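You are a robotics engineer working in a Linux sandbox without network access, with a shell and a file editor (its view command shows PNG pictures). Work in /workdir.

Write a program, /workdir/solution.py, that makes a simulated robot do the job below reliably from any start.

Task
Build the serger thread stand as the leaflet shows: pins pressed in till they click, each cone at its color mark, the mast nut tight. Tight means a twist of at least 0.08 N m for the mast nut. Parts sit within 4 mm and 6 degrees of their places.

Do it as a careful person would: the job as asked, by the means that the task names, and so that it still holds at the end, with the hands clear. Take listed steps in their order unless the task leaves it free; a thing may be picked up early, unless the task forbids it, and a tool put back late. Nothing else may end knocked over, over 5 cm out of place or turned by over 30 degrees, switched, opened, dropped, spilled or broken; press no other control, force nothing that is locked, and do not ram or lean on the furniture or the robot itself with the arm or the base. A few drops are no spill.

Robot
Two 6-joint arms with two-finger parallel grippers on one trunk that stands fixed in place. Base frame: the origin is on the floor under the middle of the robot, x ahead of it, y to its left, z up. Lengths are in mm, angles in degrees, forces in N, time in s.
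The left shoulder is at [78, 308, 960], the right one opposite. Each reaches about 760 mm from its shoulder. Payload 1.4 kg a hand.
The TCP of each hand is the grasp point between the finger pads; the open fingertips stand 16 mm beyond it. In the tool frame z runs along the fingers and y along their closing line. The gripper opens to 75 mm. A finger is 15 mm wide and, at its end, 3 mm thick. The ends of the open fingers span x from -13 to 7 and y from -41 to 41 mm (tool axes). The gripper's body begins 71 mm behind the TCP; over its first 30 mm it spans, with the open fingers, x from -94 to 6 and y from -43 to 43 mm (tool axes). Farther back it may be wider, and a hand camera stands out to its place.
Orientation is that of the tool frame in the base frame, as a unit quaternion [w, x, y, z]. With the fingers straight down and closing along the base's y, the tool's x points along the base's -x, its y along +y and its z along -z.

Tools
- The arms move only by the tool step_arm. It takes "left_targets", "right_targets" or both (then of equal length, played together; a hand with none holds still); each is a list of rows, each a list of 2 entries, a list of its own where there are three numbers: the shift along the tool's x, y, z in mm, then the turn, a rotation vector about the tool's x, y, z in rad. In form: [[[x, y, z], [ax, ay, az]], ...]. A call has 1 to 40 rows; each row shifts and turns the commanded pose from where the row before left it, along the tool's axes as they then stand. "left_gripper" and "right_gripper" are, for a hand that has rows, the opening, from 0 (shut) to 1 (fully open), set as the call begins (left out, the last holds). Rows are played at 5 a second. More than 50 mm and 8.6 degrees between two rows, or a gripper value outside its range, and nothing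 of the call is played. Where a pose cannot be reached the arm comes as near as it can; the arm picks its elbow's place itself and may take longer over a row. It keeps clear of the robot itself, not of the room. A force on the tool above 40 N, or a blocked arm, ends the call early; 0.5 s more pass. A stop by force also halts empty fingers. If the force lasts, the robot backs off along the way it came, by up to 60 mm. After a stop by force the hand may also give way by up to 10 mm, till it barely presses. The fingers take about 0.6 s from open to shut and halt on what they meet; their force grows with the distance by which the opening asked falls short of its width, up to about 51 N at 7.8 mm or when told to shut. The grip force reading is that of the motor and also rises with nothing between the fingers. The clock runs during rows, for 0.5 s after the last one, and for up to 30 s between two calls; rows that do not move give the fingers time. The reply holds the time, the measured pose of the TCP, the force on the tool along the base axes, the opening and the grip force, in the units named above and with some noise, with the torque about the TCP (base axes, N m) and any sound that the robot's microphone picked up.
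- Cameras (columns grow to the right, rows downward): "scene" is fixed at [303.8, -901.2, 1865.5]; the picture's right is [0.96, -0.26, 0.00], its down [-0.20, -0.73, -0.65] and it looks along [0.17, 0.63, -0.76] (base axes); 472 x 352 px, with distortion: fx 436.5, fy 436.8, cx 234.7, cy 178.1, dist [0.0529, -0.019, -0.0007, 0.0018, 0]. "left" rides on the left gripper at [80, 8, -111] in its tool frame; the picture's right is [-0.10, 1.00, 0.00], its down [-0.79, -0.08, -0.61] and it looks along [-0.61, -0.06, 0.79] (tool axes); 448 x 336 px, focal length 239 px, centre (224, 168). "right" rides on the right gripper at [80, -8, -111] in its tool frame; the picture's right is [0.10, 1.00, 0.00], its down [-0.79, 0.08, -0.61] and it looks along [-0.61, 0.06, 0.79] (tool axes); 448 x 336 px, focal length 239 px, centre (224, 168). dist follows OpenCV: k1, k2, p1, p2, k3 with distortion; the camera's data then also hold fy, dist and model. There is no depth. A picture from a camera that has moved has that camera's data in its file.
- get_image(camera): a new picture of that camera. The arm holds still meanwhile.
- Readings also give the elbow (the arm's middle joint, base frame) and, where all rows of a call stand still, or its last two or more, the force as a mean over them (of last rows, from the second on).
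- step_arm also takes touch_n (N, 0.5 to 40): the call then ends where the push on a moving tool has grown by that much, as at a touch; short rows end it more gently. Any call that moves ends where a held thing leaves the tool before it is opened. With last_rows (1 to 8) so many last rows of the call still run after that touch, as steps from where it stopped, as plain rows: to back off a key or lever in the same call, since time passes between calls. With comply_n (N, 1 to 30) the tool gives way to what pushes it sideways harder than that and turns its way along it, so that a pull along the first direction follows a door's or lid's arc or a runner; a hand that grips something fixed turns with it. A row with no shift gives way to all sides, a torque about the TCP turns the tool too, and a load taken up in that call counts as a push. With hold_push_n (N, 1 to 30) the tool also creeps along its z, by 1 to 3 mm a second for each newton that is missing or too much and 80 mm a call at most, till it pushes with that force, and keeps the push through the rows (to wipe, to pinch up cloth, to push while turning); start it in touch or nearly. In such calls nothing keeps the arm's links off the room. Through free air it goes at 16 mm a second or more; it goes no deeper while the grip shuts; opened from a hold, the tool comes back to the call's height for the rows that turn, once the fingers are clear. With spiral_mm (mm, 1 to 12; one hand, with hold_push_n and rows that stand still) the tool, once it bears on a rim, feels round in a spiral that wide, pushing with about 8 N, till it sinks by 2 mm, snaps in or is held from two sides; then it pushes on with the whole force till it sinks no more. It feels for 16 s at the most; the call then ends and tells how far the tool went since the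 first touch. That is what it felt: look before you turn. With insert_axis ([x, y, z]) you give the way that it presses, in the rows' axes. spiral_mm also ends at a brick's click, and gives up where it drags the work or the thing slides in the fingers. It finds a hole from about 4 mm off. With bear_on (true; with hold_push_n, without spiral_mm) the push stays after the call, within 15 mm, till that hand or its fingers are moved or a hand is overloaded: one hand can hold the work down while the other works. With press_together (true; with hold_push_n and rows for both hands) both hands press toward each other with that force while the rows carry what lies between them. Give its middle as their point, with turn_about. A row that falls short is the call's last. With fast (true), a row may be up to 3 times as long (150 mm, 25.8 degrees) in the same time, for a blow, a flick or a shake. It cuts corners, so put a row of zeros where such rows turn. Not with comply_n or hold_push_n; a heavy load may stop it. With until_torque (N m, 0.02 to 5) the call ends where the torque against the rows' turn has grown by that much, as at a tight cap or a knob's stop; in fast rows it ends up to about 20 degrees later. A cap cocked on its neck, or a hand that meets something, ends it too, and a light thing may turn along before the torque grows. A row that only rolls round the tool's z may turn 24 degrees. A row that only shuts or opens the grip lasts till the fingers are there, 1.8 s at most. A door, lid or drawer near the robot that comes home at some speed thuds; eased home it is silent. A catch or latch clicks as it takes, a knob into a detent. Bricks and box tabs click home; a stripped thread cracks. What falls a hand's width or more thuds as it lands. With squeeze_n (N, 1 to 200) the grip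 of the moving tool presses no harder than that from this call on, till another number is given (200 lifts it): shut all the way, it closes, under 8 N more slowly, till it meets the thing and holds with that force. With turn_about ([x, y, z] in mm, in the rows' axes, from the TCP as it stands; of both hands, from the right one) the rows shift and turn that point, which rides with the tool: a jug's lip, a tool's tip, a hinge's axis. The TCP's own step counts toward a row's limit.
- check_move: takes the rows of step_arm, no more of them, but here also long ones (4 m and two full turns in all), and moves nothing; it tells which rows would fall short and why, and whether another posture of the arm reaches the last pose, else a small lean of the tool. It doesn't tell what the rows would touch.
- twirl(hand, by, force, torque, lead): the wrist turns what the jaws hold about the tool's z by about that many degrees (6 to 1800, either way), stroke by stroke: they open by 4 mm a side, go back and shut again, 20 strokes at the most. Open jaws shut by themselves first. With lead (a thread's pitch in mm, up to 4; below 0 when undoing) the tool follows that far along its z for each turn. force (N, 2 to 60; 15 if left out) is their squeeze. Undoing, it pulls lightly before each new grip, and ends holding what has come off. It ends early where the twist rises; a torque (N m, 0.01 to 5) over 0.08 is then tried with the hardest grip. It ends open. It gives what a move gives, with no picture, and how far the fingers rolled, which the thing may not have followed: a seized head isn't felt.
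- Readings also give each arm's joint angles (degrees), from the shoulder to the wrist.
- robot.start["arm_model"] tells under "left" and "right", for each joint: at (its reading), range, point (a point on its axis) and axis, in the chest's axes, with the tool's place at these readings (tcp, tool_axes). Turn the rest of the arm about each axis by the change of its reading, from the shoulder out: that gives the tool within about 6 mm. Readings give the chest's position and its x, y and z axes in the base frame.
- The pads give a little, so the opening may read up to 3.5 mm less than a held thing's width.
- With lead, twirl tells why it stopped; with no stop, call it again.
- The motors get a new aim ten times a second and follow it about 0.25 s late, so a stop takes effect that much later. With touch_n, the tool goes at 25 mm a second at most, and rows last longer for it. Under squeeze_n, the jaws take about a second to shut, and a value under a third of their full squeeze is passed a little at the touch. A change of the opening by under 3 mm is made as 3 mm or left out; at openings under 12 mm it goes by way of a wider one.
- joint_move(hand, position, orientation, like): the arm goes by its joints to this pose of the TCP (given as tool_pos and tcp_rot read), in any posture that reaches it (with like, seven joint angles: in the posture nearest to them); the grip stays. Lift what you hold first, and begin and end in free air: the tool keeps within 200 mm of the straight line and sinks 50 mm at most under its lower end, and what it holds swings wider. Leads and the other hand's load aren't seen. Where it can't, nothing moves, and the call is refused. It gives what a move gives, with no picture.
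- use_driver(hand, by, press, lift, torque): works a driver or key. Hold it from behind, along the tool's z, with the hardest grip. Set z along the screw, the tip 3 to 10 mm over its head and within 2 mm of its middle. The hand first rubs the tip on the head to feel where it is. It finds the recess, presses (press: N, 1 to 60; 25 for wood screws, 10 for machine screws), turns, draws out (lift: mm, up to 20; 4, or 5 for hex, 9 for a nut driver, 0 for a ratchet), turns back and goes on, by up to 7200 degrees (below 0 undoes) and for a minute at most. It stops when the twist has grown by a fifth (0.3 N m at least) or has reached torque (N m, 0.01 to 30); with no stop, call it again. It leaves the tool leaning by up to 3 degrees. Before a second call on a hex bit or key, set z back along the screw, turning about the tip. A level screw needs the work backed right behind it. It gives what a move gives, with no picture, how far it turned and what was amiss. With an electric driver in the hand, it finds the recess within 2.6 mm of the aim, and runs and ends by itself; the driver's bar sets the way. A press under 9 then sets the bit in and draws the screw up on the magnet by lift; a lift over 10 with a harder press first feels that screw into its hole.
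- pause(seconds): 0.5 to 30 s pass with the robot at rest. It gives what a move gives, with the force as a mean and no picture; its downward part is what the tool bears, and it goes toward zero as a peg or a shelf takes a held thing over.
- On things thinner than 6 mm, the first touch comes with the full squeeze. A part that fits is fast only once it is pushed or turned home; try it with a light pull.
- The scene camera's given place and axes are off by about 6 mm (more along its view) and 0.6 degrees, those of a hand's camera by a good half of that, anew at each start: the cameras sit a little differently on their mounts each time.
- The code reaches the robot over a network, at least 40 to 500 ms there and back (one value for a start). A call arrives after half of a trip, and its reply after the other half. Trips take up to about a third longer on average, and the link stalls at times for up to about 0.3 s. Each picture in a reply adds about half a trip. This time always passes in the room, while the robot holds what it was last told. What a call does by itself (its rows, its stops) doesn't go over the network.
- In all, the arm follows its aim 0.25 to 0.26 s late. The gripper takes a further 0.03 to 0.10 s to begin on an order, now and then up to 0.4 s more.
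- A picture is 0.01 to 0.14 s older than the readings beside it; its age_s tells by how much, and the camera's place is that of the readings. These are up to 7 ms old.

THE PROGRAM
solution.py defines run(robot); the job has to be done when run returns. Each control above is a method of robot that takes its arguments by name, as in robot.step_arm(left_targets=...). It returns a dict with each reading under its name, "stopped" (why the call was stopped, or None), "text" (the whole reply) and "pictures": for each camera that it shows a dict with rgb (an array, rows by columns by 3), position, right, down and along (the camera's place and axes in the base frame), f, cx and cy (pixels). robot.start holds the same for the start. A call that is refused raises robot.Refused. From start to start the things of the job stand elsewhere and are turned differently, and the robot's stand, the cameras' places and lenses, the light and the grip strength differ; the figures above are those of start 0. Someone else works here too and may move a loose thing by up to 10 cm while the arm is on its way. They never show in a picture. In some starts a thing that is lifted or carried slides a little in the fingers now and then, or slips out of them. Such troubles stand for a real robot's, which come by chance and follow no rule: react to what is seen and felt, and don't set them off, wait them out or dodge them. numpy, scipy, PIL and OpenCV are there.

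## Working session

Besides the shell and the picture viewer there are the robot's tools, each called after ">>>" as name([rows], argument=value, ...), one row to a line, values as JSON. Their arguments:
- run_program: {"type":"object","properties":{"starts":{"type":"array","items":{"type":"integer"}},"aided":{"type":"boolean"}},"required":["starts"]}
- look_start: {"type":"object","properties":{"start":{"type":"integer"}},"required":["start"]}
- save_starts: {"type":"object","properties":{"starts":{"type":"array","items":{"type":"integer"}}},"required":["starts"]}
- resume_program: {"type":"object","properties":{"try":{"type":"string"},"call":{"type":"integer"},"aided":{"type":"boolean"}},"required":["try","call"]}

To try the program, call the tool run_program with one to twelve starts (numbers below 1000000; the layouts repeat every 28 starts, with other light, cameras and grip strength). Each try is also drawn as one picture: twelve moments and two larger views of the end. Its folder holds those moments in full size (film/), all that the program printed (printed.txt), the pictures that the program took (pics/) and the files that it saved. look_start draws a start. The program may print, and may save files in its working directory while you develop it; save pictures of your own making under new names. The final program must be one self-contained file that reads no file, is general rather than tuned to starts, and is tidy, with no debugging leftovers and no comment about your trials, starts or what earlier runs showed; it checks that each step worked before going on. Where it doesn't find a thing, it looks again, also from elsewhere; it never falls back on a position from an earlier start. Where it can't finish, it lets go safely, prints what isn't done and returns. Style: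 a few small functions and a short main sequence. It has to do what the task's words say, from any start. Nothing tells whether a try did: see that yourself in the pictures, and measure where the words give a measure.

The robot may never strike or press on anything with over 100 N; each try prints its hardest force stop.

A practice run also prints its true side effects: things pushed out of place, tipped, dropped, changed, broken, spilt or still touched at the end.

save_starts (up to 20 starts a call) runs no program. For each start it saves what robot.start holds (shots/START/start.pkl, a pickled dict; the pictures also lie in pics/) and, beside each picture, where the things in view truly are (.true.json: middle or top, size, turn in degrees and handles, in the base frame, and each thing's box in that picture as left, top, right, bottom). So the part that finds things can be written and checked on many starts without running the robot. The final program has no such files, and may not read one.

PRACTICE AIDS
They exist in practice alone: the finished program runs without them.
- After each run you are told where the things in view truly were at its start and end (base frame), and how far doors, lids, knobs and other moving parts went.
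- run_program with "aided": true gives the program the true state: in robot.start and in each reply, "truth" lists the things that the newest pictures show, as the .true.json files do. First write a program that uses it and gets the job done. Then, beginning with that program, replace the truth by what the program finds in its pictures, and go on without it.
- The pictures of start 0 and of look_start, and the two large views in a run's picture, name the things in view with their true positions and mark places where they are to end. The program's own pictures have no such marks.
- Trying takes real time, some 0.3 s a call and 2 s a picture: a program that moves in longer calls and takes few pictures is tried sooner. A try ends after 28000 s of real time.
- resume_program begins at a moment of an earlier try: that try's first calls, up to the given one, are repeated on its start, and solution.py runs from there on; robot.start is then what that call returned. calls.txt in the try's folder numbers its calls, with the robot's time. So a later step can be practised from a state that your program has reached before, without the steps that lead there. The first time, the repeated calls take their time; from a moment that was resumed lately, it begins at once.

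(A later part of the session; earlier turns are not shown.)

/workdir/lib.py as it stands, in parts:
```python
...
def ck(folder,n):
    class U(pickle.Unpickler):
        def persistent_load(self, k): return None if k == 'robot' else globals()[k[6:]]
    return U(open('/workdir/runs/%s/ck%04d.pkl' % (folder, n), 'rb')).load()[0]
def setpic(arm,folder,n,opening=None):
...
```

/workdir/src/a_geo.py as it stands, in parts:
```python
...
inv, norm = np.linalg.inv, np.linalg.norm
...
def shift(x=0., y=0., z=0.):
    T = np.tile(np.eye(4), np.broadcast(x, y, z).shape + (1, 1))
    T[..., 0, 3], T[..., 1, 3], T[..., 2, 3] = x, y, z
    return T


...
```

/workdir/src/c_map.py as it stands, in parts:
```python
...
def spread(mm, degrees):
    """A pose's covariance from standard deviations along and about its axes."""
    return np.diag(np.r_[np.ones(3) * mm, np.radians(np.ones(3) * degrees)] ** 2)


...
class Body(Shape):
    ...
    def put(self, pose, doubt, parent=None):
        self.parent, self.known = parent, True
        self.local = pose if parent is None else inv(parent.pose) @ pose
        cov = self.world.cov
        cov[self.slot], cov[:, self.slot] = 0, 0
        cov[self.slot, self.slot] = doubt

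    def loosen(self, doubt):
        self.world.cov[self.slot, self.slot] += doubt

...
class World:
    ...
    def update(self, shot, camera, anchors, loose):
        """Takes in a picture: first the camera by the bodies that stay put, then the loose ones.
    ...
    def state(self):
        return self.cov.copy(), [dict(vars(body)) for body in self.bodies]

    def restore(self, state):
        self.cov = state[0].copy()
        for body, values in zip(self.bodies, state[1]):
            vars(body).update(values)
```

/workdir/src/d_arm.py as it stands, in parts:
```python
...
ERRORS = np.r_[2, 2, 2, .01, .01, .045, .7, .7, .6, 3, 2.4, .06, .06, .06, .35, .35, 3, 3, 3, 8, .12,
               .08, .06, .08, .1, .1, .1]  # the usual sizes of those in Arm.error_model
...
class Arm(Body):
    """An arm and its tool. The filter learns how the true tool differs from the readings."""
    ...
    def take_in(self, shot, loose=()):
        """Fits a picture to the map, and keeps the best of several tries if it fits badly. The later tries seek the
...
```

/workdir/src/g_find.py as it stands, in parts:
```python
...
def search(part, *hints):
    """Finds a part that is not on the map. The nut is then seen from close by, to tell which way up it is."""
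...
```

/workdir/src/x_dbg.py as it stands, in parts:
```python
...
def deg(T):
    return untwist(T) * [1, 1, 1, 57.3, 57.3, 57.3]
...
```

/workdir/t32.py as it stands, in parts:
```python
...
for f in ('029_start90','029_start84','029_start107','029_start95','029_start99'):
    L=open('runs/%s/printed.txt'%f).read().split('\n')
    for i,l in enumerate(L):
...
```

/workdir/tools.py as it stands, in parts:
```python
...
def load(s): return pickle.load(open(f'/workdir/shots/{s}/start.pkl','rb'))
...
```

```bash
cd /workdir && cat mont.py; python mont.py 037_start132 3 78 79 80 81 82 83 111 112 113; grep -nE "look (7[5-9]|8[0-9]|9[0-5]|11[0-4]) " runs/037_start132/printed.txt | cut -c1-330
```

```text
import sys,glob
from tools import *
d=sys.argv[1]; ids=[int(a) for a in sys.argv[3:]]; cols=int(sys.argv[2])
ims=[np.array(Image.open(glob.glob(f'runs/{d}*/o{i:03d}.jpg')[0])) for i in ids]
g=grid(ims,cols)
if g.shape[1]>1900: g=cv2.resize(g,None,fx=1900/g.shape[1],fy=1900/g.shape[1],interpolation=cv2.INTER_AREA)
save(g,'a')
180:  look 75 #343 right tool [ 0.01 -0.91 -1.02  0.2   0.02 -0.09] mat 0.63 racks 0.75 base 0.88 | holder m0.60 s158 e0.8 [ 0.79 -0.66  0.16 -0.8   0.32 -0.03] | low pin* m0.35 s17 e0.2 | low pin* m0.40 s14 e0.3 | low pin* m0.28 s10 e0.3
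181:  look 76 #346 right tool [-0.12  0.06 -0.33 -0.05  0.01 -0.03] mat 0.68 base 0.88 | pin m0.82 s56 e0.2 [-0.02  0.02 -0.02  0.12  0.13  0.  ] | holder m0.64 s158 e0.7 [ 0.08 -0.18 -0.05 -0.17 -0.08 -0.07] | low cone m0.22 s176 e13.7
183:  look 77 #350 right tool [-0.04 -0.66 -0.22  0.01  0.05  0.02] mat 0.73 base 0.96 | pin m1.00 s42 e0.2 [-0.05  0.05 -0.    0.1   0.08 -0.  ] | holder m0.70 s158 e1.1 [ 0.04 -0.04  0.03  0.13 -0.07 -0.07] | low cone m0.26 s175 e13.7
191:  look 78 #362 right tool [ 0.97 -0.52 -0.02  0.07  0.17 -0.02] mat 0.74 racks 0.90 base 0.92 socket 0.64 | holder m0.73 s149 e0.4 [-0.27  0.04 -0.15 -0.07  0.14  0.06] | low cone m0.22 s92 e13.7
195:  look 79 #368 left tool [ 0.  0.  0.  0. -0.  0.] mat 0.74 racks 0.90 base 0.92 socket 0.64 | cone m0.58 s98 e0.2 [ 0.  0. -0.  0. -0. -0.] | low cone m0.22 s92 e13.7
200:  look 80 #377 left tool [-0.14  0.74  0.15 -0.1   0.01  0.03]  | cone m0.76 s157 e1.5 [ 0.26 -0.36  0.15  0.9   0.7   0.02] | low cone m0.22 s155 e13.7
203:  look 81 #380 left tool [-1.32  1.97 -0.13 -0.24 -0.11 -0.02] mat 0.90 | cone m0.75 s261 e1.4 [ 0.23 -0.3  -0.53 -0.49 -0.06  0.19] | low cone m0.27 s171 e0.5 | low cone m0.31 s192 e13.7
206:  look 82 #385 left tool [ 0.74  2.25  0.68 -0.3   0.16  0.04] mat 0.94 base 0.19 | cone m0.63 s262 e2.0 [ 0.1  -0.53 -0.33 -0.01  0.03 -0.04] | low cone m0.14 s74 e0.5 | low cone m0.24 s162 e13.7
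210:  look 83 #395 left tool [ 0.82  2.51 -0.94 -0.37  0.1   0.01] mat 0.78 base 0.73 socket 0.60
212:  look 84 #398 left tool [-0.25  2.34  0.26 -0.24 -0.03 -0.15] mat 0.72 base 0.68 | low cone m0.21 s189 e0.5
213:  look 85 #401 left tool [-0.73  3.18 -0.38 -0.38 -0.13 -0.05] mat 0.73 base 0.86 | low holder* m0.42 s75 e0.3
214:  look 86 #404 left tool [ 1.38  2.26 -0.59 -0.28  0.09  0.28] mat 0.61 racks 0.88
217:  look 87 #408 left tool [ 0.44 -0.17 -0.09  0.01  0.06  0.05]  | cone m0.88 s160 e1.2 [ 0.09  0.01  0.02 -0.26  0.08 -0.05]
218:  look 88 #411 left tool [-0.36  1.26  0.   -0.17 -0.03  0.02] mat 0.95 | cone m0.82 s261 e0.9 [ 0.01  0.15 -0.15 -0.32  0.22  0.05] | low cone m0.32 s161 e0.5
219:  look 89 #415 left tool [ 0.61  2.52  0.35 -0.32  0.16  0.03] mat 0.89 base 0.20 | cone m0.73 s262 e1.5 [ 0.63 -0.04 -0.3   0.02  0.16  0.1 ] | low cone m0.18 s80 e0.5
222:  look 90 #418 left tool [ 0.42  2.04  0.29 -0.26  0.12  0.01] mat 0.88 | cone m0.60 s243 e2.1 [ 0.62 -0.09 -0.24 -0.01 -0.05  0.  ] | low cone m0.13 s39 e0.5 | low cone m0.44 s119 e1.1
225:  look 91 #424 left tool [ 0.86  2.27  0.89 -0.31  0.16  0.03] mat 1.00 | cone m0.66 s232 e3.4 [ 0.43 -0.37  0.38 -0.29  0.97 -0.01] | low cone m0.06 s66 e0.5
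226:  look 92 #427 left tool [-0.33 -0.96 -0.32  0.15 -0.04 -0.02] mat 0.82 base 0.82 | pin m0.00 s2 e0.2 [-0. -0. -0.  0. -0. -0.] | cone m0.66 s232 e2.1 [-0.5  -0.13 -0.02 -0.13  0.51  0.03]
228:  look 93 #432 left tool [ 0.48 -3.23 -0.56  0.38  0.06  0.07] mat 0.88 base 1.00 | pin m0.00 s0 e0.2 [-0.  0. -0.  0.  0. -0.] | cone m0.67 s232 e2.1 [ 0.31  0.12  0.02  0.09 -0.25  0.07]
238:  look 94 #446 left tool [ 0.39  2.03  1.17 -0.27  0.1   0.02] mat 0.81 base 0.92 socket 0.78 | cone m0.24 s272 e1.4 [-0.41  0.15 -0.26 -0.56  0.29  0.01] | low pin* m0.10 s48 e0.3 | low holder* m0.43 s46 e1.0 | low holder* m0.32 s13 e0.2
240:  look 95 #454 right tool [ 0.82  0.4  -0.86 -0.09  0.   -0.14] mat 0.79 racks 0.62 base 0.90 socket 0.76 | low pin* m0.11 s39 e1.5 | low holder* m0.23 s134 e1.0
269:  look 110 #520 left tool [ 0.08  0.33  0.25 -0.06 -0.    0.01] mat 0.43 base 0.68 | cone m0.45 s225 e0.5 [-0.07  0.1  -0.27  0.14 -0.08  0.04]
271:  look 111 #524 left tool [ 1.09  1.77  0.07 -0.29  0.16  0.  ] mat 0.60 base 0.80 | cone m0.51 s210 e1.2 [-2.41 -0.13  0.2   0.26  1.93  0.3 ] | low pin* m0.00 s26 e0.7 | low cone m0.41 s113 e1.1
273:  look 112 #527 left tool [ 0.  0. -0. -0. -0.  0.] mat 0.60 base 0.80 | pin m0.00 s0 e0.2 [-0.  0.  0. -0. -0. -0.] | cone m0.51 s210 e8.6 [ 0. -0.  0. -0. -0. -0.] | low pin* m0.00 s26 e0.7 | low cone m0.41 s113 e1.1
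277:  look 113 #532 left tool [ 0.  0.  0. -0. -0. -0.] mat 0.60 base 0.80 | pin m0.00 s0 e0.2 [-0.  0.  0. -0. -0. -0.] | cone m0.51 s210 e11.8 [ 0. -0.  0. -0. -0. -0.] | low pin* m0.00 s26 e0.7 | low cone m0.41 s113 e1.1
288:  look 114 #545 left tool [ 0.96 -0.13 -0.09  0.01  0.11  0.08] mat 0.90 base 0.85 | cone m0.53 s173 e2.1 [ 0.35 -0.22 -0.44  0.07 -0.42  0.06] | low cone* m0.40 s124 e0.9 | low holder* m0.34 s10 e1.0
```

View /workdir/v/a.png

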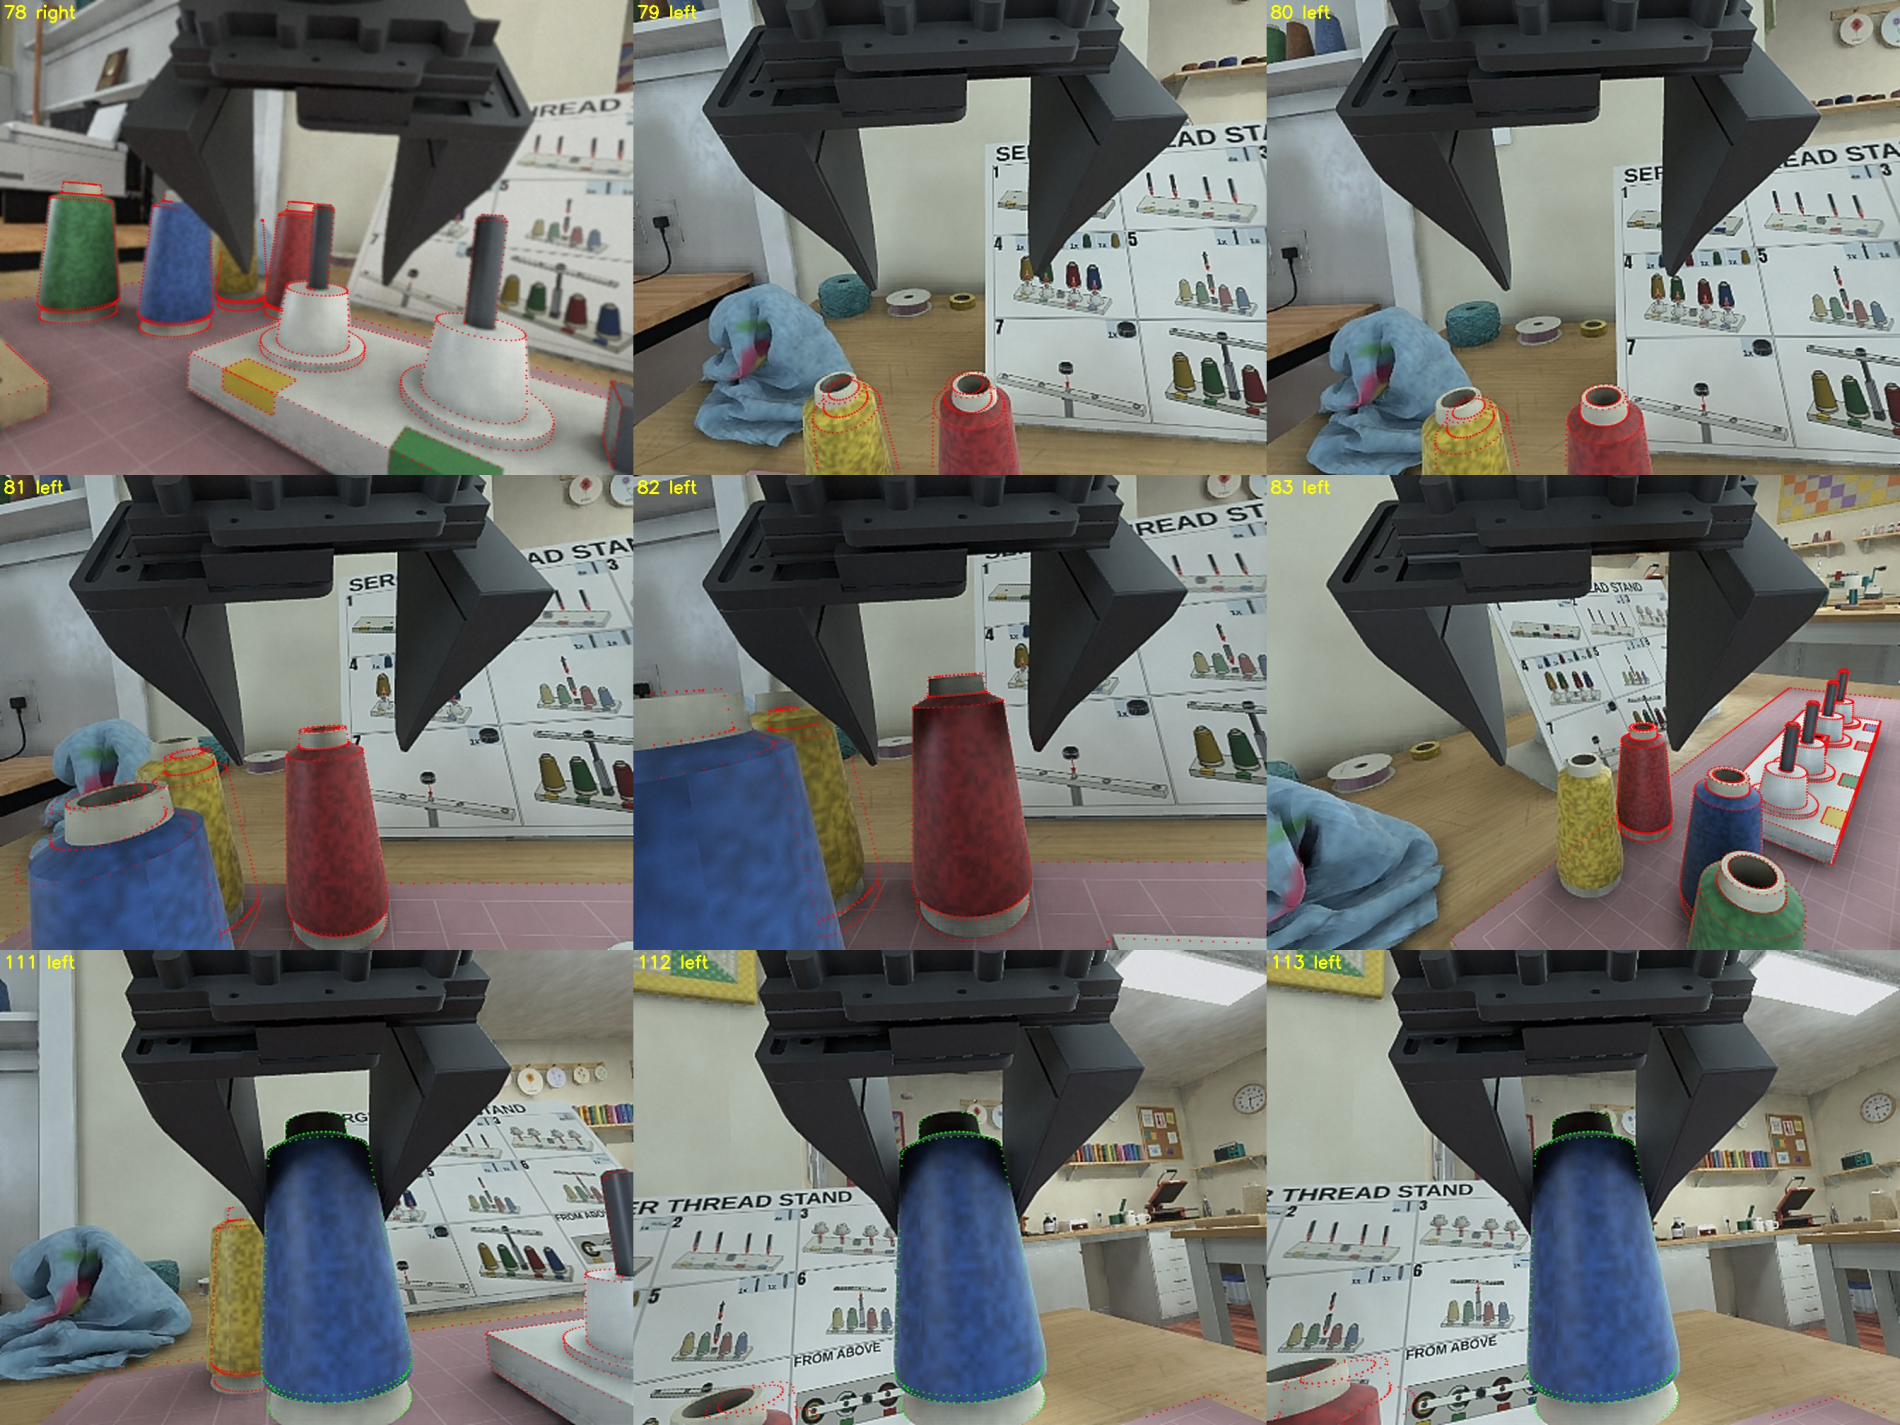

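```bash
cd /workdir && head -32 runs/037_start132/printed.txt | cut -c1-260; grep -E "look [0-9]+ #[0-9]+ left" runs/037_start132/printed.txt | sed -n '6,32p' | cut -c1-230; cat rep.py
```

```text
  look 0 #7 left tool [ 9.36  8.07 -1.11 -0.4   1.66  0.03] mat 0.90 racks 0.85 base 0.89
  look 1 #10 left tool [-2.01  0.48  1.01 -0.12  0.05 -0.  ] mat 0.95 racks 0.93 base 0.94 socket 1.00
  look 2 #13 left tool [ 3.7   1.39  0.26  0.05  0.63 -0.22] mat 0.67 racks 0.90 base 0.93
  look 3 #16 left tool [ 5.37  0.73  1.16 -0.24  0.32 -0.02] mat 0.55 base 0.62
  look 4 #19 left tool [ 0.05  3.42 -1.41  0.03  0.1  -0.07] mat 0.61 racks 0.77 base 0.85
  look 5 #24 right tool [-0.71 -1.44 -3.5   1.23 -0.16  0.39] mat 0.87 racks 0.70 base 0.88 socket 0.86
  look 6 #27 right tool [ 2.63 -1.74  0.07  0.31  0.09  0.02] mat 0.83 racks 0.58 base 0.78
  look 7 #30 right tool [-0.86 -1.68  0.1   0.08  0.11  0.13] mat 0.98
  look 8 #33 right tool [ 1.15 -0.32 -0.98 -0.08  0.16  0.05] mat 0.89 base 0.87
  look 9 #36 right tool [ 1.2  -1.07 -0.21 -0.26 -0.05 -0.1 ] mat 0.91 racks 0.73 base 0.83
  look 10 #39 right tool [ 0.54  0.07  0.79 -0.02  0.13 -0.08] mat 0.36 racks 0.61 base 0.91
 locate cone red True [0.78 0.78 0.73] [142. 229.  53.] axis [-0.01 -0.    1.  ] e2.5
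 locate cone green True [0.94 0.93 0.36] [ 10. 345.  53.] axis [-0.01 -0.01  1.  ] e1.2
 locate cone blue True [0.89 0.85 0.4 ] [ 48. 270.  53.] axis [-0.   -0.01  1.  ] e1.6
 locate cone yellow True [0.68 0.62 0.62] [150. 304.  43.] axis [-0.05 -0.01  1.  ] e14.4
 locate bar white True [1.19 1.13 1.1 ] [-69.   1.   6.] axis [0. 0. 1.] e1.1
 locate holder white True [1.08 1.06 1.06] [  16. -255.   17.] axis [0. 0. 1.] e0.9
 locate holder white True [1.12 1.08 1.07] [-140. -298.   17.] axis [-0. -0.  1.] e0.5
 locate holder white True [1.08 1.01 0.92] [ 106. -255.   17.] axis [-0.  0.  1.] e0.6
 locate holder white True [1.02 1.   0.9 ] [ 139. -152.   20.] axis [0.01 0.02 1.  ] e2.9
 locate nut dark True [1.05 0.95 0.92] [ -93. -429.    4.] axis [-0.35  0.1   0.93] e1.5
 marks ['red', 'green', 'blue', 'yellow']
CHECKPOINT 39 step 1 t 44.0
 fetch pin [-70. 227.   2.] score 0.82 right at [ 0.  0. 74.] dir [ 0.53  0.53 -0.67] w 11 ->  
  look 11 #43 right tool [ 2.11 -0.57  1.25  0.12  0.36 -0.24] mat 0.88 racks 0.82 base 1.00 | pin m0.83 s43 e0.2 [-0.02  0.03 -0.04 -0.02 -0.07 -0.  ] | low cone m0.21 s118 e13.5
  look 12 #46 right tool [ 0.29  0.62  0.19 -0.07  0.05 -0.19] mat 0.44 racks 0.84 base 0.97 | pin m0.76 s75 e0.1 [-0.05  0.03 -0.01  0.13  0.11 -0.  ] | low cone m0.17 s106 e13.5
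  look 13 #49 right tool [ 0.91  0.24 -0.01 -0.01  0.07 -0.11] mat 0.68 racks 0.86 base 0.91 | pin m0.79 s77 e0.2 [ 0.14  0.05 -0.18  0.05 -0.04  0.01] | low cone m0.21 s100 e13.5
  look 14 #51 right tool [ 0.25  0.97 -0.33 -0.12  0.04 -0.09] mat 0.89 racks 0.78 base 0.89 | pin m0.86 s73 e0.2 [ 0.06 -0.01 -0.    0.02 -0.07  0.  ] | low cone m0.12 s90 e13.6
   seized pin width 10.6 of 11.4 miss [-1.27  0.17  0.35 -0.11 -0.01  0.07]
  look 15 #55 right tool [ 1.16 -0.32  0.3   0.04  0.18 -0.01] mat 0.84 racks 0.86 base 0.99 | pin m0.66 s63 e1.6 [-0.68 -0.97  1.91 -0.76  0.32 -0.02] | low cone m0.17 s111 e13.6
  look 16 #58 right tool [ 0.02  0.13  0.09 -0.03  0.3   0.13] mat 0.95 racks 0.69 base 0.93 socket 0.62 | pin m0.68 s63 e2.6 [-0.23 -0.12  0.3  -0.02  0.18  0.  ] | low pin m0.27 s24 e0.2
    hover [-0.  0.] [-2.44 -0.88 14.81  0.12  0.32  0.09] calls 3 trim [ 0.03 -0.07 -0.47  0.33  0.05 -0.02]
  look 19 #79 left tool [ 0.27 -0.08 -1.14 -0.05 -0.09  0.31] mat 0.97 racks 0.94 base 0.96 socket 0.83 | pin m0.87 s72 e0.2 [-0.1  -0.04 -0.06  0.15 -0.05  0.  ] | low cone m0.31 s137 e13.7
  look 20 #82 left tool [ 0.75  0.78  0.09 -0.22  0.08  0.18] mat 1.00 racks 0.89 base 0.97 | pin m0.84 s81 e0.1 [-0.07  0.01  0.02 -0.05  0.18  0.01] | low cone m0.21 s95 e13.8
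  look 21 #84 left tool [-0.2  -0.27 -0.77 -0.12 -0.07  0.25] mat 0.97 racks 0.84 base 0.97 | pin m0.94 s84 e0.1 [-0.07  0.04 -0.06 -0.05 -0.03  0.01] | low cone m0.20 s52 e13.8
  look 22 #87 left tool [-0.33  0.05 -0.48 -0.09 -0.06  0.23] mat 0.98 racks 0.87 base 0.97 | pin m0.89 s84 e0.2 [-0.04 -0.04  0.09  0.   -0.1  -0.  ] | low cone m0.40 s14 e13.7
  look 23 #91 left tool [-0.25  0.35 -0.14 -0.1  -0.07  0.17] mat 1.00 racks 0.89 base 0.97 | pin m0.85 s66 e0.9 [ 0.43 -0.13  0.01 -0.52 -0.3  -0.01] | low cone m0.23 s15 e13.8
  look 24 #94 left tool [ 2.49 -3.79 -3.28  0.47 -0.05 -0.14] mat 0.82 base 0.96 socket 0.97 | pin m0.82 s66 e1.1 [ 0.74  0.18 -0.24  0.15 -0.42 -0.01] | low cone m0.38 s48 e0.7
  look 25 #99 left tool [ 0.34 -4.62 -0.67  0.45  0.13  0.02] mat 0.64 base 0.94 socket 0.97 | pin m0.82 s66 e1.1 [-0.29  0.23  0.2   0.16  0.12 -0.  ]
  look 26 #118 left tool [ 0.69 -0.53 -0.07  0.1   0.17 -0.12] mat 0.91 base 0.96 socket 0.96 | pin m0.93 s82 e0.4 [-0.    0.06  0.27 -0.21  0.75  0.01]
  look 35 #162 left tool [-0.24  0.23 -0.71 -0.07 -0.1   0.06] mat 0.97 racks 0.94 base 0.96 | pin m0.91 s65 e0.4 [ 0.02 -0.04  0.03 -0.01  0.12  0.01] | low cone m0.22 s29 e13.6
  look 36 #165 left tool [-0.48  0.47 -0.43 -0.05 -0.12 -0.04] mat 0.98 racks 0.87 base 0.96 | pin m0.90 s80 e0.4 [-0.01  0.06 -0.02  0.12 -0.1   0.  ]
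  look 37 #172 left tool [-0.36  0.7  -0.25 -0.12 -0.09  0.02] mat 0.98 racks 0.90 base 0.96 | pin m0.87 s85 e0.4 [-0.1  -0.01 -0.   -0.03  0.03  0.02]
  look 38 #177 left tool [-0.38  1.12 -0.52 -0.15 -0.09  0.04] mat 0.98 racks 0.89 base 0.96 | pin m0.92 s85 e0.4 [-0.05 -0.06 -0.1  -0.03 -0.19 -0.01]
  look 39 #181 left tool [-0.11  1.3  -0.12 -0.24 -0.03 -0.  ] mat 0.98 racks 0.93 base 0.95 | pin m0.82 s63 e0.9 [ 0.13  0.11 -0.11  0.03 -0.16  0.  ]
  look 40 #184 left tool [ 1.92  0.77 -1.24  0.25  0.37 -0.09] mat 1.00 base 0.96 socket 0.96 | pin m0.87 s63 e0.4 [ 0.87 -0.01 -0.22 -0.03 -0.51 -0.  ] | low cone m0.40 s97 e0.5 | low cone m0.24 s116 e13.7
  look 41 #189 left tool [ 1.73  1.33 -0.48  0.07  0.36 -0.13] mat 0.95 base 0.94 socket 0.97 | pin m0.66 s62 e2.6 [-1.74  0.06  2.56  0.01  1.15  0.01] | low cone m0.22 s60 e0.5 | low cone m0.06 s87 e13.8
  look 42 #199 left tool [ 1.64  0.62 -0.03  0.08  0.38 -0.17] mat 1.00 base 0.98 socket 0.95 | pin m0.91 s82 e0.3 [ 0.1  -0.11  0.07 -0.37 -0.12 -0.01] | low cone m0.23 s137 e13.8
  look 79 #368 left tool [ 0.  0.  0.  0. -0.  0.] mat 0.74 racks 0.90 base 0.92 socket 0.64 | cone m0.58 s98 e0.2 [ 0.  0. -0.  0. -0. -0.] | low cone m0.22 s92 e13.7
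  look 80 #377 left tool [-0.14  0.74  0.15 -0.1   0.01  0.03]  | cone m0.76 s157 e1.5 [ 0.26 -0.36  0.15  0.9   0.7   0.02] | low cone m0.22 s155 e13.7
  look 81 #380 left tool [-1.32  1.97 -0.13 -0.24 -0.11 -0.02] mat 0.90 | cone m0.75 s261 e1.4 [ 0.23 -0.3  -0.53 -0.49 -0.06  0.19] | low cone m0.27 s171 e0.5 | low cone m0.31 s192 e13.7
  look 82 #385 left tool [ 0.74  2.25  0.68 -0.3   0.16  0.04] mat 0.94 base 0.19 | cone m0.63 s262 e2.0 [ 0.1  -0.53 -0.33 -0.01  0.03 -0.04] | low cone m0.14 s74 e0.5 | low cone m0.24 s162 e13.7
  look 83 #395 left tool [ 0.82  2.51 -0.94 -0.37  0.1   0.01] mat 0.78 base 0.73 socket 0.60
  look 84 #398 left tool [-0.25  2.34  0.26 -0.24 -0.03 -0.15] mat 0.72 base 0.68 | low cone m0.21 s189 e0.5
  look 85 #401 left tool [-0.73  3.18 -0.38 -0.38 -0.13 -0.05] mat 0.73 base 0.86 | low holder* m0.42 s75 e0.3
  look 86 #404 left tool [ 1.38  2.26 -0.59 -0.28  0.09  0.28] mat 0.61 racks 0.88
  look 87 #408 left tool [ 0.44 -0.17 -0.09  0.01  0.06  0.05]  | cone m0.88 s160 e1.2 [ 0.09  0.01  0.02 -0.26  0.08 -0.05]
  look 88 #411 left tool [-0.36  1.26  0.   -0.17 -0.03  0.02] mat 0.95 | cone m0.82 s261 e0.9 [ 0.01  0.15 -0.15 -0.32  0.22  0.05] | low cone m0.32 s161 e0.5
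  look 89 #415 left tool [ 0.61  2.52  0.35 -0.32  0.16  0.03] mat 0.89 base 0.20 | cone m0.73 s262 e1.5 [ 0.63 -0.04 -0.3   0.02  0.16  0.1 ] | low cone m0.18 s80 e0.5
import lib
from lib import *
def start_of(f):
    p='runs/%s/start.pkl'%f
    return pickle.load(open(p,'rb')) if os.path.exists(p) else tl.load(int(f.split('start')[1]))
def names(f): return [x.split('_')[-1][:-5] for x in sorted([x for x in glob.glob('/workdir/runs/%s/pics/*.json'%f) if '/000_' not in x and 'true' not in x],key=lambda x:int(x.split('/')[-1].split('_')[0]))]
_init=World.__init__; SEED=[0]
def init(w): _init(w); w.random=np.random.default_rng(SEED[0])
World.__init__=init
N=[0]; _u=World.update
def u(*a,**k): N[0]+=1; return _u(*a,**k)
World.update=u
def replay(f,seed):
    SEED[0]=seed; w,shots=map_world(types.SimpleNamespace(start=start_of(f)))
    w.parts+=[Body(w,'pin',shift(*xy,2),spread(.5,.5)) for xy in RACK]+[Body(w,k,shift(*xy),spread(.5,.5)) for k,xy in BLOCKS.items()]
    out=[]
    for n,name in enumerate(names(f)[:10 if '203' in f else 11]):
        arm=w.arms[name=='right']; shot=setpic(arm,f,n); before=arm.camera.pose; G=adjoint(inv(before))@arm.camera.sensitivity(); D=G@w.cov@G.T; N[0]=0
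        arm.take_in(shot); bs=w.fixed+w.parts; s=sum(b.seen for b in bs); v=untwist(inv(before)@arm.camera.pose)
        out.append((arm.camera.pose,shot.pose is not None,s,sum(b.seen*b.match for b in bs)/(s+1e-6),np.sqrt(v@np.linalg.solve(D,v)),N[0]))
    return out,len(shots),w
if __name__=='__main__':
    fs=sorted(os.path.basename(d) for d in glob.glob('runs/03[25]_*'))[int(sys.argv[1])::2]
    for f in fs:
        t0=time.time(); R=[replay(f,s) for s in range(int(sys.argv[2]))]; line=[]
        for n in range(len(R[0][0])):
            rs=[r[0][n] for r in R]; P=np.array([apply(r[0],[(0,0,330)])[0] for r in rs]); best=np.median(P,0); bad=norm(P-best,axis=1)>5
            g=[r for r,b in zip(rs,bad) if not b] or rs
            line.append('%d/%.2f/%.1f'%tuple(np.median([r[2:5] for r in g],0))+''.join(' !%.2f%s'%(r[3],'' if r[1] else 'n') for r,b in zip(rs,bad) if b)+'a'*sum(r[5]>1 for r in rs))
        print(f[-3:],min(r[1] for r in R),' '.join(line),'%.0fs'%(time.time()-t0),flush=True)
```

```bash
cd /workdir && python - <<'EOF'
import json,glob
for d in sorted(glob.glob('runs/037*')):
    for c in ('left','right'):
        j=json.load(open(sorted(glob.glob(d+'/pics/*_%s.json'%c))[1])); print(d[-3:],c,{k:v for k,v in j.items() if k in('f','fx','fy','cx','cy','dist','model')},end=' ')
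    print()
print(j.keys())
EOF
cat lib.py; grep -h " locate" runs/03[27]*/printed.txt | python -c "
import sys,re
for l in sys.stdin:
    e=float(l.split(' e')[-1]); s=float(re.search(r'\[\s*(\S+?)[\s\]]',l)[1])
    if e>3.5 or s<.8: print(l.strip())"
```

```text
127 left {'f': 239.1, 'cx': 224.0, 'cy': 168.0} 127 right {'f': 239.1, 'cx': 224.0, 'cy': 168.0} 
132 left {'f': 239.1, 'cx': 224.0, 'cy': 168.0} 132 right {'f': 239.1, 'cx': 224.0, 'cy': 168.0} 
311 left {'f': 239.1, 'cx': 224.0, 'cy': 168.0} 311 right {'f': 239.1, 'cx': 224.0, 'cy': 168.0} 
313 left {'f': 239.1, 'cx': 224.0, 'cy': 168.0} 313 right {'f': 239.1, 'cx': 224.0, 'cy': 168.0} 
314 left {'f': 239.1, 'cx': 224.0, 'cy': 168.0} 314 right {'f': 239.1, 'cx': 224.0, 'cy': 168.0} 
323 left {'f': 239.1, 'cx': 224.0, 'cy': 168.0} 323 right {'f': 239.1, 'cx': 224.0, 'cy': 168.0} 
330 left {'f': 239.1, 'cx': 224.0, 'cy': 168.0} 330 right {'f': 239.1, 'cx': 224.0, 'cy': 168.0} 
332 left {'f': 239.1, 'cx': 224.0, 'cy': 168.0} 332 right {'f': 239.1, 'cx': 224.0, 'cy': 168.0} 
dict_keys(['position', 'right', 'down', 'along', 'f', 'cx', 'cy', 'age_s'])
import sys,time,json
exec(''.join(open('/workdir/src/'+f).read() for f in ('a_geo.py','b_shapes.py','c_map.py','d_arm.py','e_plan.py','f_do.py','g_find.py','h_main.py','x_dbg.py')))
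import tools as tl
def ck(folder,n):
    class U(pickle.Unpickler):
        def persistent_load(self, k): return None if k == 'robot' else globals()[k[6:]]
    return U(open('/workdir/runs/%s/ck%04d.pkl' % (folder, n), 'rb')).load()[0]
def setpic(arm,folder,n,opening=None):
    fn=sorted([f for f in glob.glob('/workdir/runs/%s/pics/*.json'%folder) if '/000_' not in f and 'true' not in f],key=lambda f:int(f.split('/')[-1].split('_')[0]))[n]; assert arm.name in fn
    c=json.load(open(fn))
    C=shift(*c['position']); C[:3,:3]=Rotation.from_matrix(np.c_[c['right'],c['down'],c['along']]).as_matrix()
    along, right = unit(np.array([-80, -8. * arm.side, 104])), unit(np.array([-8. * arm.side, 80, 0]))
    mount = shift(80, 8 * arm.side, -111); mount[:3, :3] = np.c_[right, np.cross(along, right), along]
    T=C@inv(mount); x,y,z,w=Rotation.from_matrix(T[:3,:3]).as_quat(); n_=arm.name
    arm.read({n_+'_tcp_rot':[w,x,y,z],n_+'_tool_pos':T[:3,3],n_+'_contact_force':[0,0,0],n_+'_joint angles':0,n_+'_wrist_torque':0,n_+'_opening':opening or arm.opening})
    return Shot(np.array(Image.open(fn[:-4]+'png'))[...,:3])
locate cone yellow True [0.79 0.76 0.5 ] [143. 344.  54.] axis [-0.07 -0.    1.  ] e3.2
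locate cone yellow True [0.75 0.73 0.28] [100. 344.  53.] axis [-0.  0.  1.] e0.9
locate cone red True [0.78 0.74 0.73] [ 91. 291.  53.] axis [0. 0. 1.] e1.1
locate nut dark True [0.94 0.92 0.89] [-114. -431.    5.] axis [0.1  0.99 0.02] e4.1
locate cone red True [0.74 0.72 0.72] [144. 230.  54.] axis [-0.02  0.02  1.  ] e3.0
locate cone green False [0.58 0.52 0.36] [  9. 345.  53.] axis [-0.02  0.01  1.  ] e1.6
locate cone blue True [0.65 0.3  0.29] [ 49. 274.  52.] axis [-0.01  0.02  1.  ] e2.9
locate cone yellow True [0.71 0.7  0.42] [141. 313.  53.] axis [-0.    0.01  1.  ] e2.5
locate cone red True [0.78 0.78 0.73] [142. 229.  53.] axis [-0.01 -0.    1.  ] e2.5
locate cone yellow True [0.68 0.62 0.62] [150. 304.  43.] axis [-0.05 -0.01  1.  ] e14.4
locate cone yellow True [0.79 0.41 0.41] [262. 332.  12.] axis [ 1.    0.02 -0.09] e2.8
locate cone yellow True [0.78 0.74 0.51] [272. 342.  12.] axis [ 0.99  0.07 -0.09] e2.3
locate cone yellow False [0.49 0.17] [ 59. 128.  58.] axis [-0.03 -0.16  0.99] e76.5
```

```bash
cd /workdir && export OMP_NUM_THREADS=1 OPENBLAS_NUM_THREADS=1; grep CHECK runs/037_start132/printed.txt | tr '\n' ';'; cat > t44.py <<'EOF'
import lib
from lib import *
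f='037_start132'
for n in (39,362):
    w=ck(f,n); arm=w.arms[0]; print(n,'err/sig',(arm.error/ERRORS).round(1)); print(' sd/sig',(np.sqrt(np.diag(w.cov)[arm.slot])/ERRORS).round(2)); print(deg(arm.camera.local))
y=[p for p in w.parts if p.colour=='yellow'][0]; y.put(shift(141,311,0),spread(.5,.3))
st=w.state()
for F in (236,239.1,242):
  lib.FOCAL=F
  for n in (0,3,4,24,40,81,82,83,85,86):
    w.restore(st); shot=setpic(arm,f,n,68 if n>70 else 75); b=arm.camera.pose; s2=w.state(); best=None
    for k in range(3):
        w.restore(s2); arm.camera.loosen(spread(5,1.2)); 
        if n<70:
            for p in w.parts: p.known=p.kind=='cone'
        for _ in range(2): r=w.update(shot,arm.camera,[x for x in w.fixed+w.parts if x.known],[]); arm.camera.loosen(spread(1,.3))
        if best is None or r[0]>best[0][0]: best=r,deg(inv(b)@arm.camera.pose),deg(inv(arm.reading)@arm.local)
    print(F,n,'%d/%d'%best[0],best[1],best[2],arm.q.round())
EOF
python t44.py
```

```text
CHECKPOINT 39 step 1 t 44.0;CHECKPOINT 73 step 2 t 128.7;CHECKPOINT 118 step 3 t 213.7;CHECKPOINT 156 step 4 t 287.6;CHECKPOINT 199 step 5 t 352.3;CHECKPOINT 236 step 6 t 418.6;CHECKPOINT 289 step 7 t 505.3;CHECKPOINT 323 step 8 t 565.5;CHECKPOINT 362 step 9 t 635.9;CHECKPOINT 463 step 10 t 818.9;CHECKPOINT 506 step 11 t 889.7;CHECKPOINT 545 step 12 t 962.9;CHECKPOINT 591 step 13 t 1038.3;CHECKPOINT 639 step 14 t 1127.5;CHECKPOINT 675 step 15 t 1181.2;CHECKPOINT 749 step 16 t 1303.9;39 err/sig [ 0.4 -0.7 -1.  -0.6 -0.5  0.4 -0.6  0.   0.5  2.3  0.8  0.   1.1  0.5  1.1  0.1  0.1 -0.2  0.1 -3.2 -1.1  0.  -0.  -0.   0.   0.   0. ]
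 sd/sig [0.38 0.44 0.67 0.31 0.3  0.08 0.52 0.65 0.82 0.19 0.08 1.   0.5  0.95 0.67 0.97 0.91 0.76 0.84 0.35 0.43 1.   1.   1.   1.   1.   1.  ]
[  77.88    9.98 -112.53  -28.31  -31.16   91.74]
362 err/sig [ 0.3 -0.6 -0.6 -0.7  0.2  0.3 -1.   0.5  0.9  2.1  0.7  0.   0.8  1.5  1.9  0.6  0.3  0.8  0.9 -3.6 -1.1  0.  -0.   0.   0.  -0.  -0. ]
 sd/sig [0.32 0.3  0.51 0.29 0.25 0.07 0.4  0.33 0.48 0.06 0.06 1.   0.21 0.82 0.44 0.96 0.86 0.68 0.69 0.1  0.19 1.   1.   1.   1.   1.   1.  ]
[  77.86    9.97 -112.56  -28.3   -31.15   91.74]
236 0 576/689 [-0.56  2.04  2.99  0.21 -0.13 -0.2 ] [12.69 11.63  4.39 -2.52  7.89  1.21] [-20.  35. -24.  77.  -2.  -3.]
236 3 604/725 [ 7.12  0.49 -2.13  0.04 -0.03 -0.01] [29.34 -7.86 11.77  0.3   8.65 -0.12] [  4.  48. -41.  50. -10.  15.]
236 4 702/881 [ 0.97  0.08  2.03 -0.46 -0.07  0.12] [ 9.31  9.63 16.26 -6.94  4.75  3.48] [ -9.  21.   3.  40.  15. -43.]
236 24 0/0 [-0.  0. -0. -0.  0.  0.] [36.34 13.11  7.22 -1.88  8.62  0.99] [-28.  57. -46.  48.  -2.   0.]
236 40 342/429 [ 2.42  0.89 -0.81  0.13 -0.5  -0.25] [28.14 12.66  9.66 -2.89  8.27  1.32] [-20.  53. -39.  51.  -0.  -6.]
236 81 432/637 [ 4.74  1.22 -0.7  -0.58 -0.16  0.3 ] [26.93  9.46 19.63 -4.41  7.3   3.97] [-15.  37.   2.  -0.  19. -20.]
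236 82 356/510 [ 2.11  0.88 -3.53 -0.26  0.09  0.45] [28.88  9.25 18.57 -4.34  7.47  3.79] [-13.  44.  -5.  -1.  17. -19.]
236 83 931/1216 [ 1.24  4.44 -0.08  0.32  0.15  0.33] [ 17.84 -15.16  17.52   4.17   6.27  -2.9 ] [ 13.  39. -24.  45. -30.  48.]
236 85 650/778 [ 1.78  0.64  1.67 -0.56  0.13  0.38] [21.24  1.38 18.33 -2.12  8.54  1.09] [-1. 25. -2. 26. -1. -2.]
236 86 604/770 [ 2.96 -0.58  0.37 -0.42  0.22  0.58] [ 8.91 26.12 14.3  -7.03  0.76  6.3 ] [-20.  54. -46.  61.  36. -71.]
239.1 0 590/699 [-0.09  1.76 -0.83  0.14 -0.21 -0.22] [12.69 11.65  4.37 -2.52  7.9   1.21] [-20.  35. -24.  77.  -2.  -3.]
239.1 3 610/725 [ 7.56  1.72 -3.91  0.39 -0.16 -0.03] [29.4  -7.86 11.74  0.3   8.66 -0.12] [  4.  48. -41.  50. -10.  15.]
239.1 4 703/884 [ 1.63  0.38 -0.8  -0.38 -0.23  0.13] [ 9.35  9.62 16.23 -6.94  4.76  3.48] [ -9.  21.   3.  40.  15. -43.]
239.1 24 0/0 [-0.  0. -0. -0.  0.  0.] [36.34 13.11  7.22 -1.88  8.62  0.99] [-28.  57. -46.  48.  -2.   0.]
239.1 40 330/424 [ 1.34  1.   -2.32  0.25 -0.2  -0.13] [28.15 12.65  9.65 -2.89  8.28  1.32] [-20.  53. -39.  51.  -0.  -6.]
239.1 81 439/638 [ 3.94  1.87 -2.51 -0.34  0.08  0.36] [26.97  9.44 19.6  -4.41  7.31  3.98] [-15.  37.   2.  -0.  19. -20.]
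239.1 82 373/514 [ 1.83  1.25 -4.84 -0.09  0.13  0.5 ] [28.93  9.25 18.57 -4.35  7.47  3.79] [-13.  44.  -5.  -1.  17. -19.]
239.1 83 954/1217 [ 2.52  5.08 -2.48  0.51 -0.12  0.25] [ 17.84 -15.12  17.48   4.17   6.27  -2.9 ] [ 13.  39. -24.  45. -30.  48.]
239.1 85 640/777 [ 2.29  2.1  -0.65 -0.17  0.01  0.33] [21.28  1.38 18.3  -2.12  8.54  1.09] [-1. 25. -2. 26. -1. -2.]
239.1 86 605/765 [ 2.49  0.05 -1.95 -0.23  0.33  0.61] [ 8.98 26.08 14.23 -7.03  0.77  6.3 ] [-20.  54. -46.  61.  36. -71.]
242 0 578/708 [-0.29  1.31 -4.06  0.07 -0.18 -0.16] [12.71 11.66  4.36 -2.52  7.9   1.21] [-20.  35. -24.  77.  -2.  -3.]
242 3 612/721 [ 8.45  2.69 -6.39  0.63 -0.33 -0.08] [29.42 -7.83 11.7   0.29  8.66 -0.12] [  4.  48. -41.  50. -10.  15.]
242 4 709/888 [ 1.81  0.63 -3.38 -0.31 -0.29  0.15] [ 9.4   9.63 16.21 -6.94  4.76  3.49] [ -9.  21.   3.  40.  15. -43.]
242 24 0/0 [-0.  0. -0. -0.  0.  0.] [36.34 13.11  7.22 -1.88  8.62  0.99] [-28.  57. -46.  48.  -2.   0.]
242 40 328/422 [ 0.47  1.01 -3.98  0.32  0.05 -0.05] [28.15 12.64  9.65 -2.89  8.28  1.32] [-20.  53. -39.  51.  -0.  -6.]
242 81 454/638 [ 3.52  2.38 -3.9  -0.14  0.17  0.43] [27.01  9.43 19.58 -4.41  7.31  3.98] [-15.  37.   2.  -0.  19. -20.]
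242 82 382/515 [ 2.    1.22 -6.08 -0.1   0.02  0.47] [28.95  9.26 18.54 -4.35  7.48  3.79] [-13.  44.  -5.  -1.  17. -19.]
242 83 943/1222 [ 3.45  5.88 -4.42  0.72 -0.35  0.17] [ 17.84 -15.07  17.45   4.17   6.28  -2.9 ] [ 13.  39. -24.  45. -30.  48.]
242 85 631/774 [ 2.43  3.17 -2.53  0.13 -0.06  0.32] [21.31  1.38 18.28 -2.12  8.55  1.1 ] [-1. 25. -2. 26. -1. -2.]
242 86 611/762 [ 2.19  0.68 -4.25 -0.07  0.4   0.63] [ 9.05 26.04 14.15 -7.02  0.77  6.31] [-20.  54. -46.  61.  36. -71.]
```

```bash
cd /workdir && ls runs/037_start132/pics | sed -n '1,16p' | tr '\n' ' '; ls runs/037_start132/pics | wc -l; grep -c "  look" runs/037_start132/printed.txt; head -c 700 runs/037_start132/calls.txt; python - <<'EOF'
import json,glob
f=sorted(glob.glob('/workdir/runs/037_start132/pics/*true*'))
print(len(f))
if f: print(json.load(open(f[len(f)//2])))
EOF
```

```text
000_left.json 000_left.png 000_right.json 000_right.png 000_scene.json 000_scene.png 008_left.json 008_left.png 011_left.json 011_left.png 015_left.json 015_left.png 018_left.json 018_left.png 022_left.json 022_left.png 400
197
1 2.4 s joint_move
2 2.5 s check_move
3 3.7 s step_arm
4 4.6 s joint_move
5 4.7 s check_move
6 7.3 s step_arm
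7 7.4 s get_image
8 8.0 s check_move
9 10.0 s step_arm
10 10.2 s get_image
11 10.6 s check_move
12 13.5 s step_arm
13 13.6 s get_image
14 14.2 s check_move
15 16.2 s step_arm
16 16.3 s get_image
17 16.7 s check_move
18 19.9 s step_arm
19 20.0 s get_image
20 20.5 s check_move
21 24.8 s step_arm
22 24.9 s check_move
23 27.9 s step_arm
24 28.0 s get_image
25 28.6 s check_move
26 31.3 s step_arm
27 31.4 s get_image
28 31.9 s check_move
29 35.5 s step_arm
30 35.7 s get_image
31 36.0 s check_move
32 37.8 s step_arm
33 37.9 s get_image
34 38.3 s check_move
35 40.3 s step_arm
36 40.5 s get_i0
```

```bash
cd /workdir && export OMP_NUM_THREADS=1 OPENBLAS_NUM_THREADS=1; cat > t45.py <<'EOF'
import lib,re
from lib import *
L=[1e9]
_read=Arm.read
def read(a,r):
    q0=a.q; _read(a,r)
    if q0 is not None:
        v=ERRORS**2*norm(a.q-q0)/L[0]; v[-6:]=0; a.loosen(np.diag(v))
Arm.read=read
def replay(f):
    items=[]; cur=None; held=False; width=75
    for l in open('runs/%s/printed.txt'%f):
        if l.startswith('CHECK'): cur=int(l.split()[1]); held=False; first=first if items or 'first' in dir() else cur
        elif l.startswith(' fetch'): width=min(75,22+int(re.search(r' w (\d+)',l)[1]))
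        elif l.startswith(('   seized','Trouble')): held=True
        elif l.startswith('  look') and cur and not held: items.append((cur,int(l.split()[1]),l.split()[3],width))
    w=ck(f,first); out=[]; last=None
    for a in w.arms: a.loosen(np.diag(ERRORS**2*200/L[0]))
    for c,n,name,width in items:
        if c!=last:
            for p,o in zip(w.parts,ck(f,c).parts):
                if norm((p.pose-o.pose)[:3,3])>4: p.put(o.pose,spread(.5,.5))
                p.known=o.known
            last=c
        arm=w.arms[name=='right']; shot=setpic(arm,f,n,width); b=arm.pose; arm.take_in(shot); bs=[x for x in w.fixed+w.parts if x.known]
        out.append((name=='right',norm((arm.pose-b)[:3,3]),sum(x.seen*x.match for x in bs),sum(x.seen for x in bs)))
    return np.array(out)
for f in sys.argv[1:]:
    for L[0] in (1e9,20000,3000):
        o=replay(f); print(f,L[0],*['%s n%d corr %.2f/%.2f match %.3f'%('LR'[s],(o[:,0]==s).sum(),np.median(o[o[:,0]==s,1]),o[o[:,0]==s,1].mean(),o[o[:,0]==s,2].sum()/o[o[:,0]==s,3].sum()) for s in (0,1)],flush=True)
EOF
(python t45.py 037_start132 037_start311 > r0.txt 2>&1 & python t45.py 037_start127 037_start313 > r1.txt 2>&1; wait); cat r0.txt r1.txt
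```

```text
037_start132 1000000000.0 L n21 corr 1.21/1.33 match 0.735 R n47 corr 0.79/0.92 match 0.708
037_start132 20000 L n21 corr 0.84/1.25 match 0.766 R n47 corr 0.92/1.30 match 0.717
037_start132 3000 L n21 corr 1.31/1.37 match 0.781 R n47 corr 1.08/1.39 match 0.719
037_start311 1000000000.0 L n32 corr 0.64/0.73 match 0.833 R n39 corr 0.59/0.79 match 0.783
037_start311 20000 L n32 corr 0.51/0.72 match 0.835 R n39 corr 0.64/0.77 match 0.787
037_start311 3000 L n32 corr 0.59/0.80 match 0.836 R n39 corr 0.67/0.88 match 0.789
037_start127 1000000000.0 L n39 corr 0.67/0.80 match 0.799 R n32 corr 0.77/1.02 match 0.767
037_start127 20000 L n39 corr 0.65/0.79 match 0.801 R n32 corr 1.00/1.11 match 0.777
037_start127 3000 L n39 corr 0.71/0.86 match 0.801 R n32 corr 1.08/1.24 match 0.776
037_start313 1000000000.0 L n28 corr 0.87/1.09 match 0.806 R n41 corr 0.71/0.84 match 0.769
037_start313 20000 L n28 corr 0.58/0.93 match 0.800 R n41 corr 0.73/0.85 match 0.775
037_start313 3000 L n28 corr 0.66/1.01 match 0.802 R n41 corr 0.71/1.01 match 0.782
```

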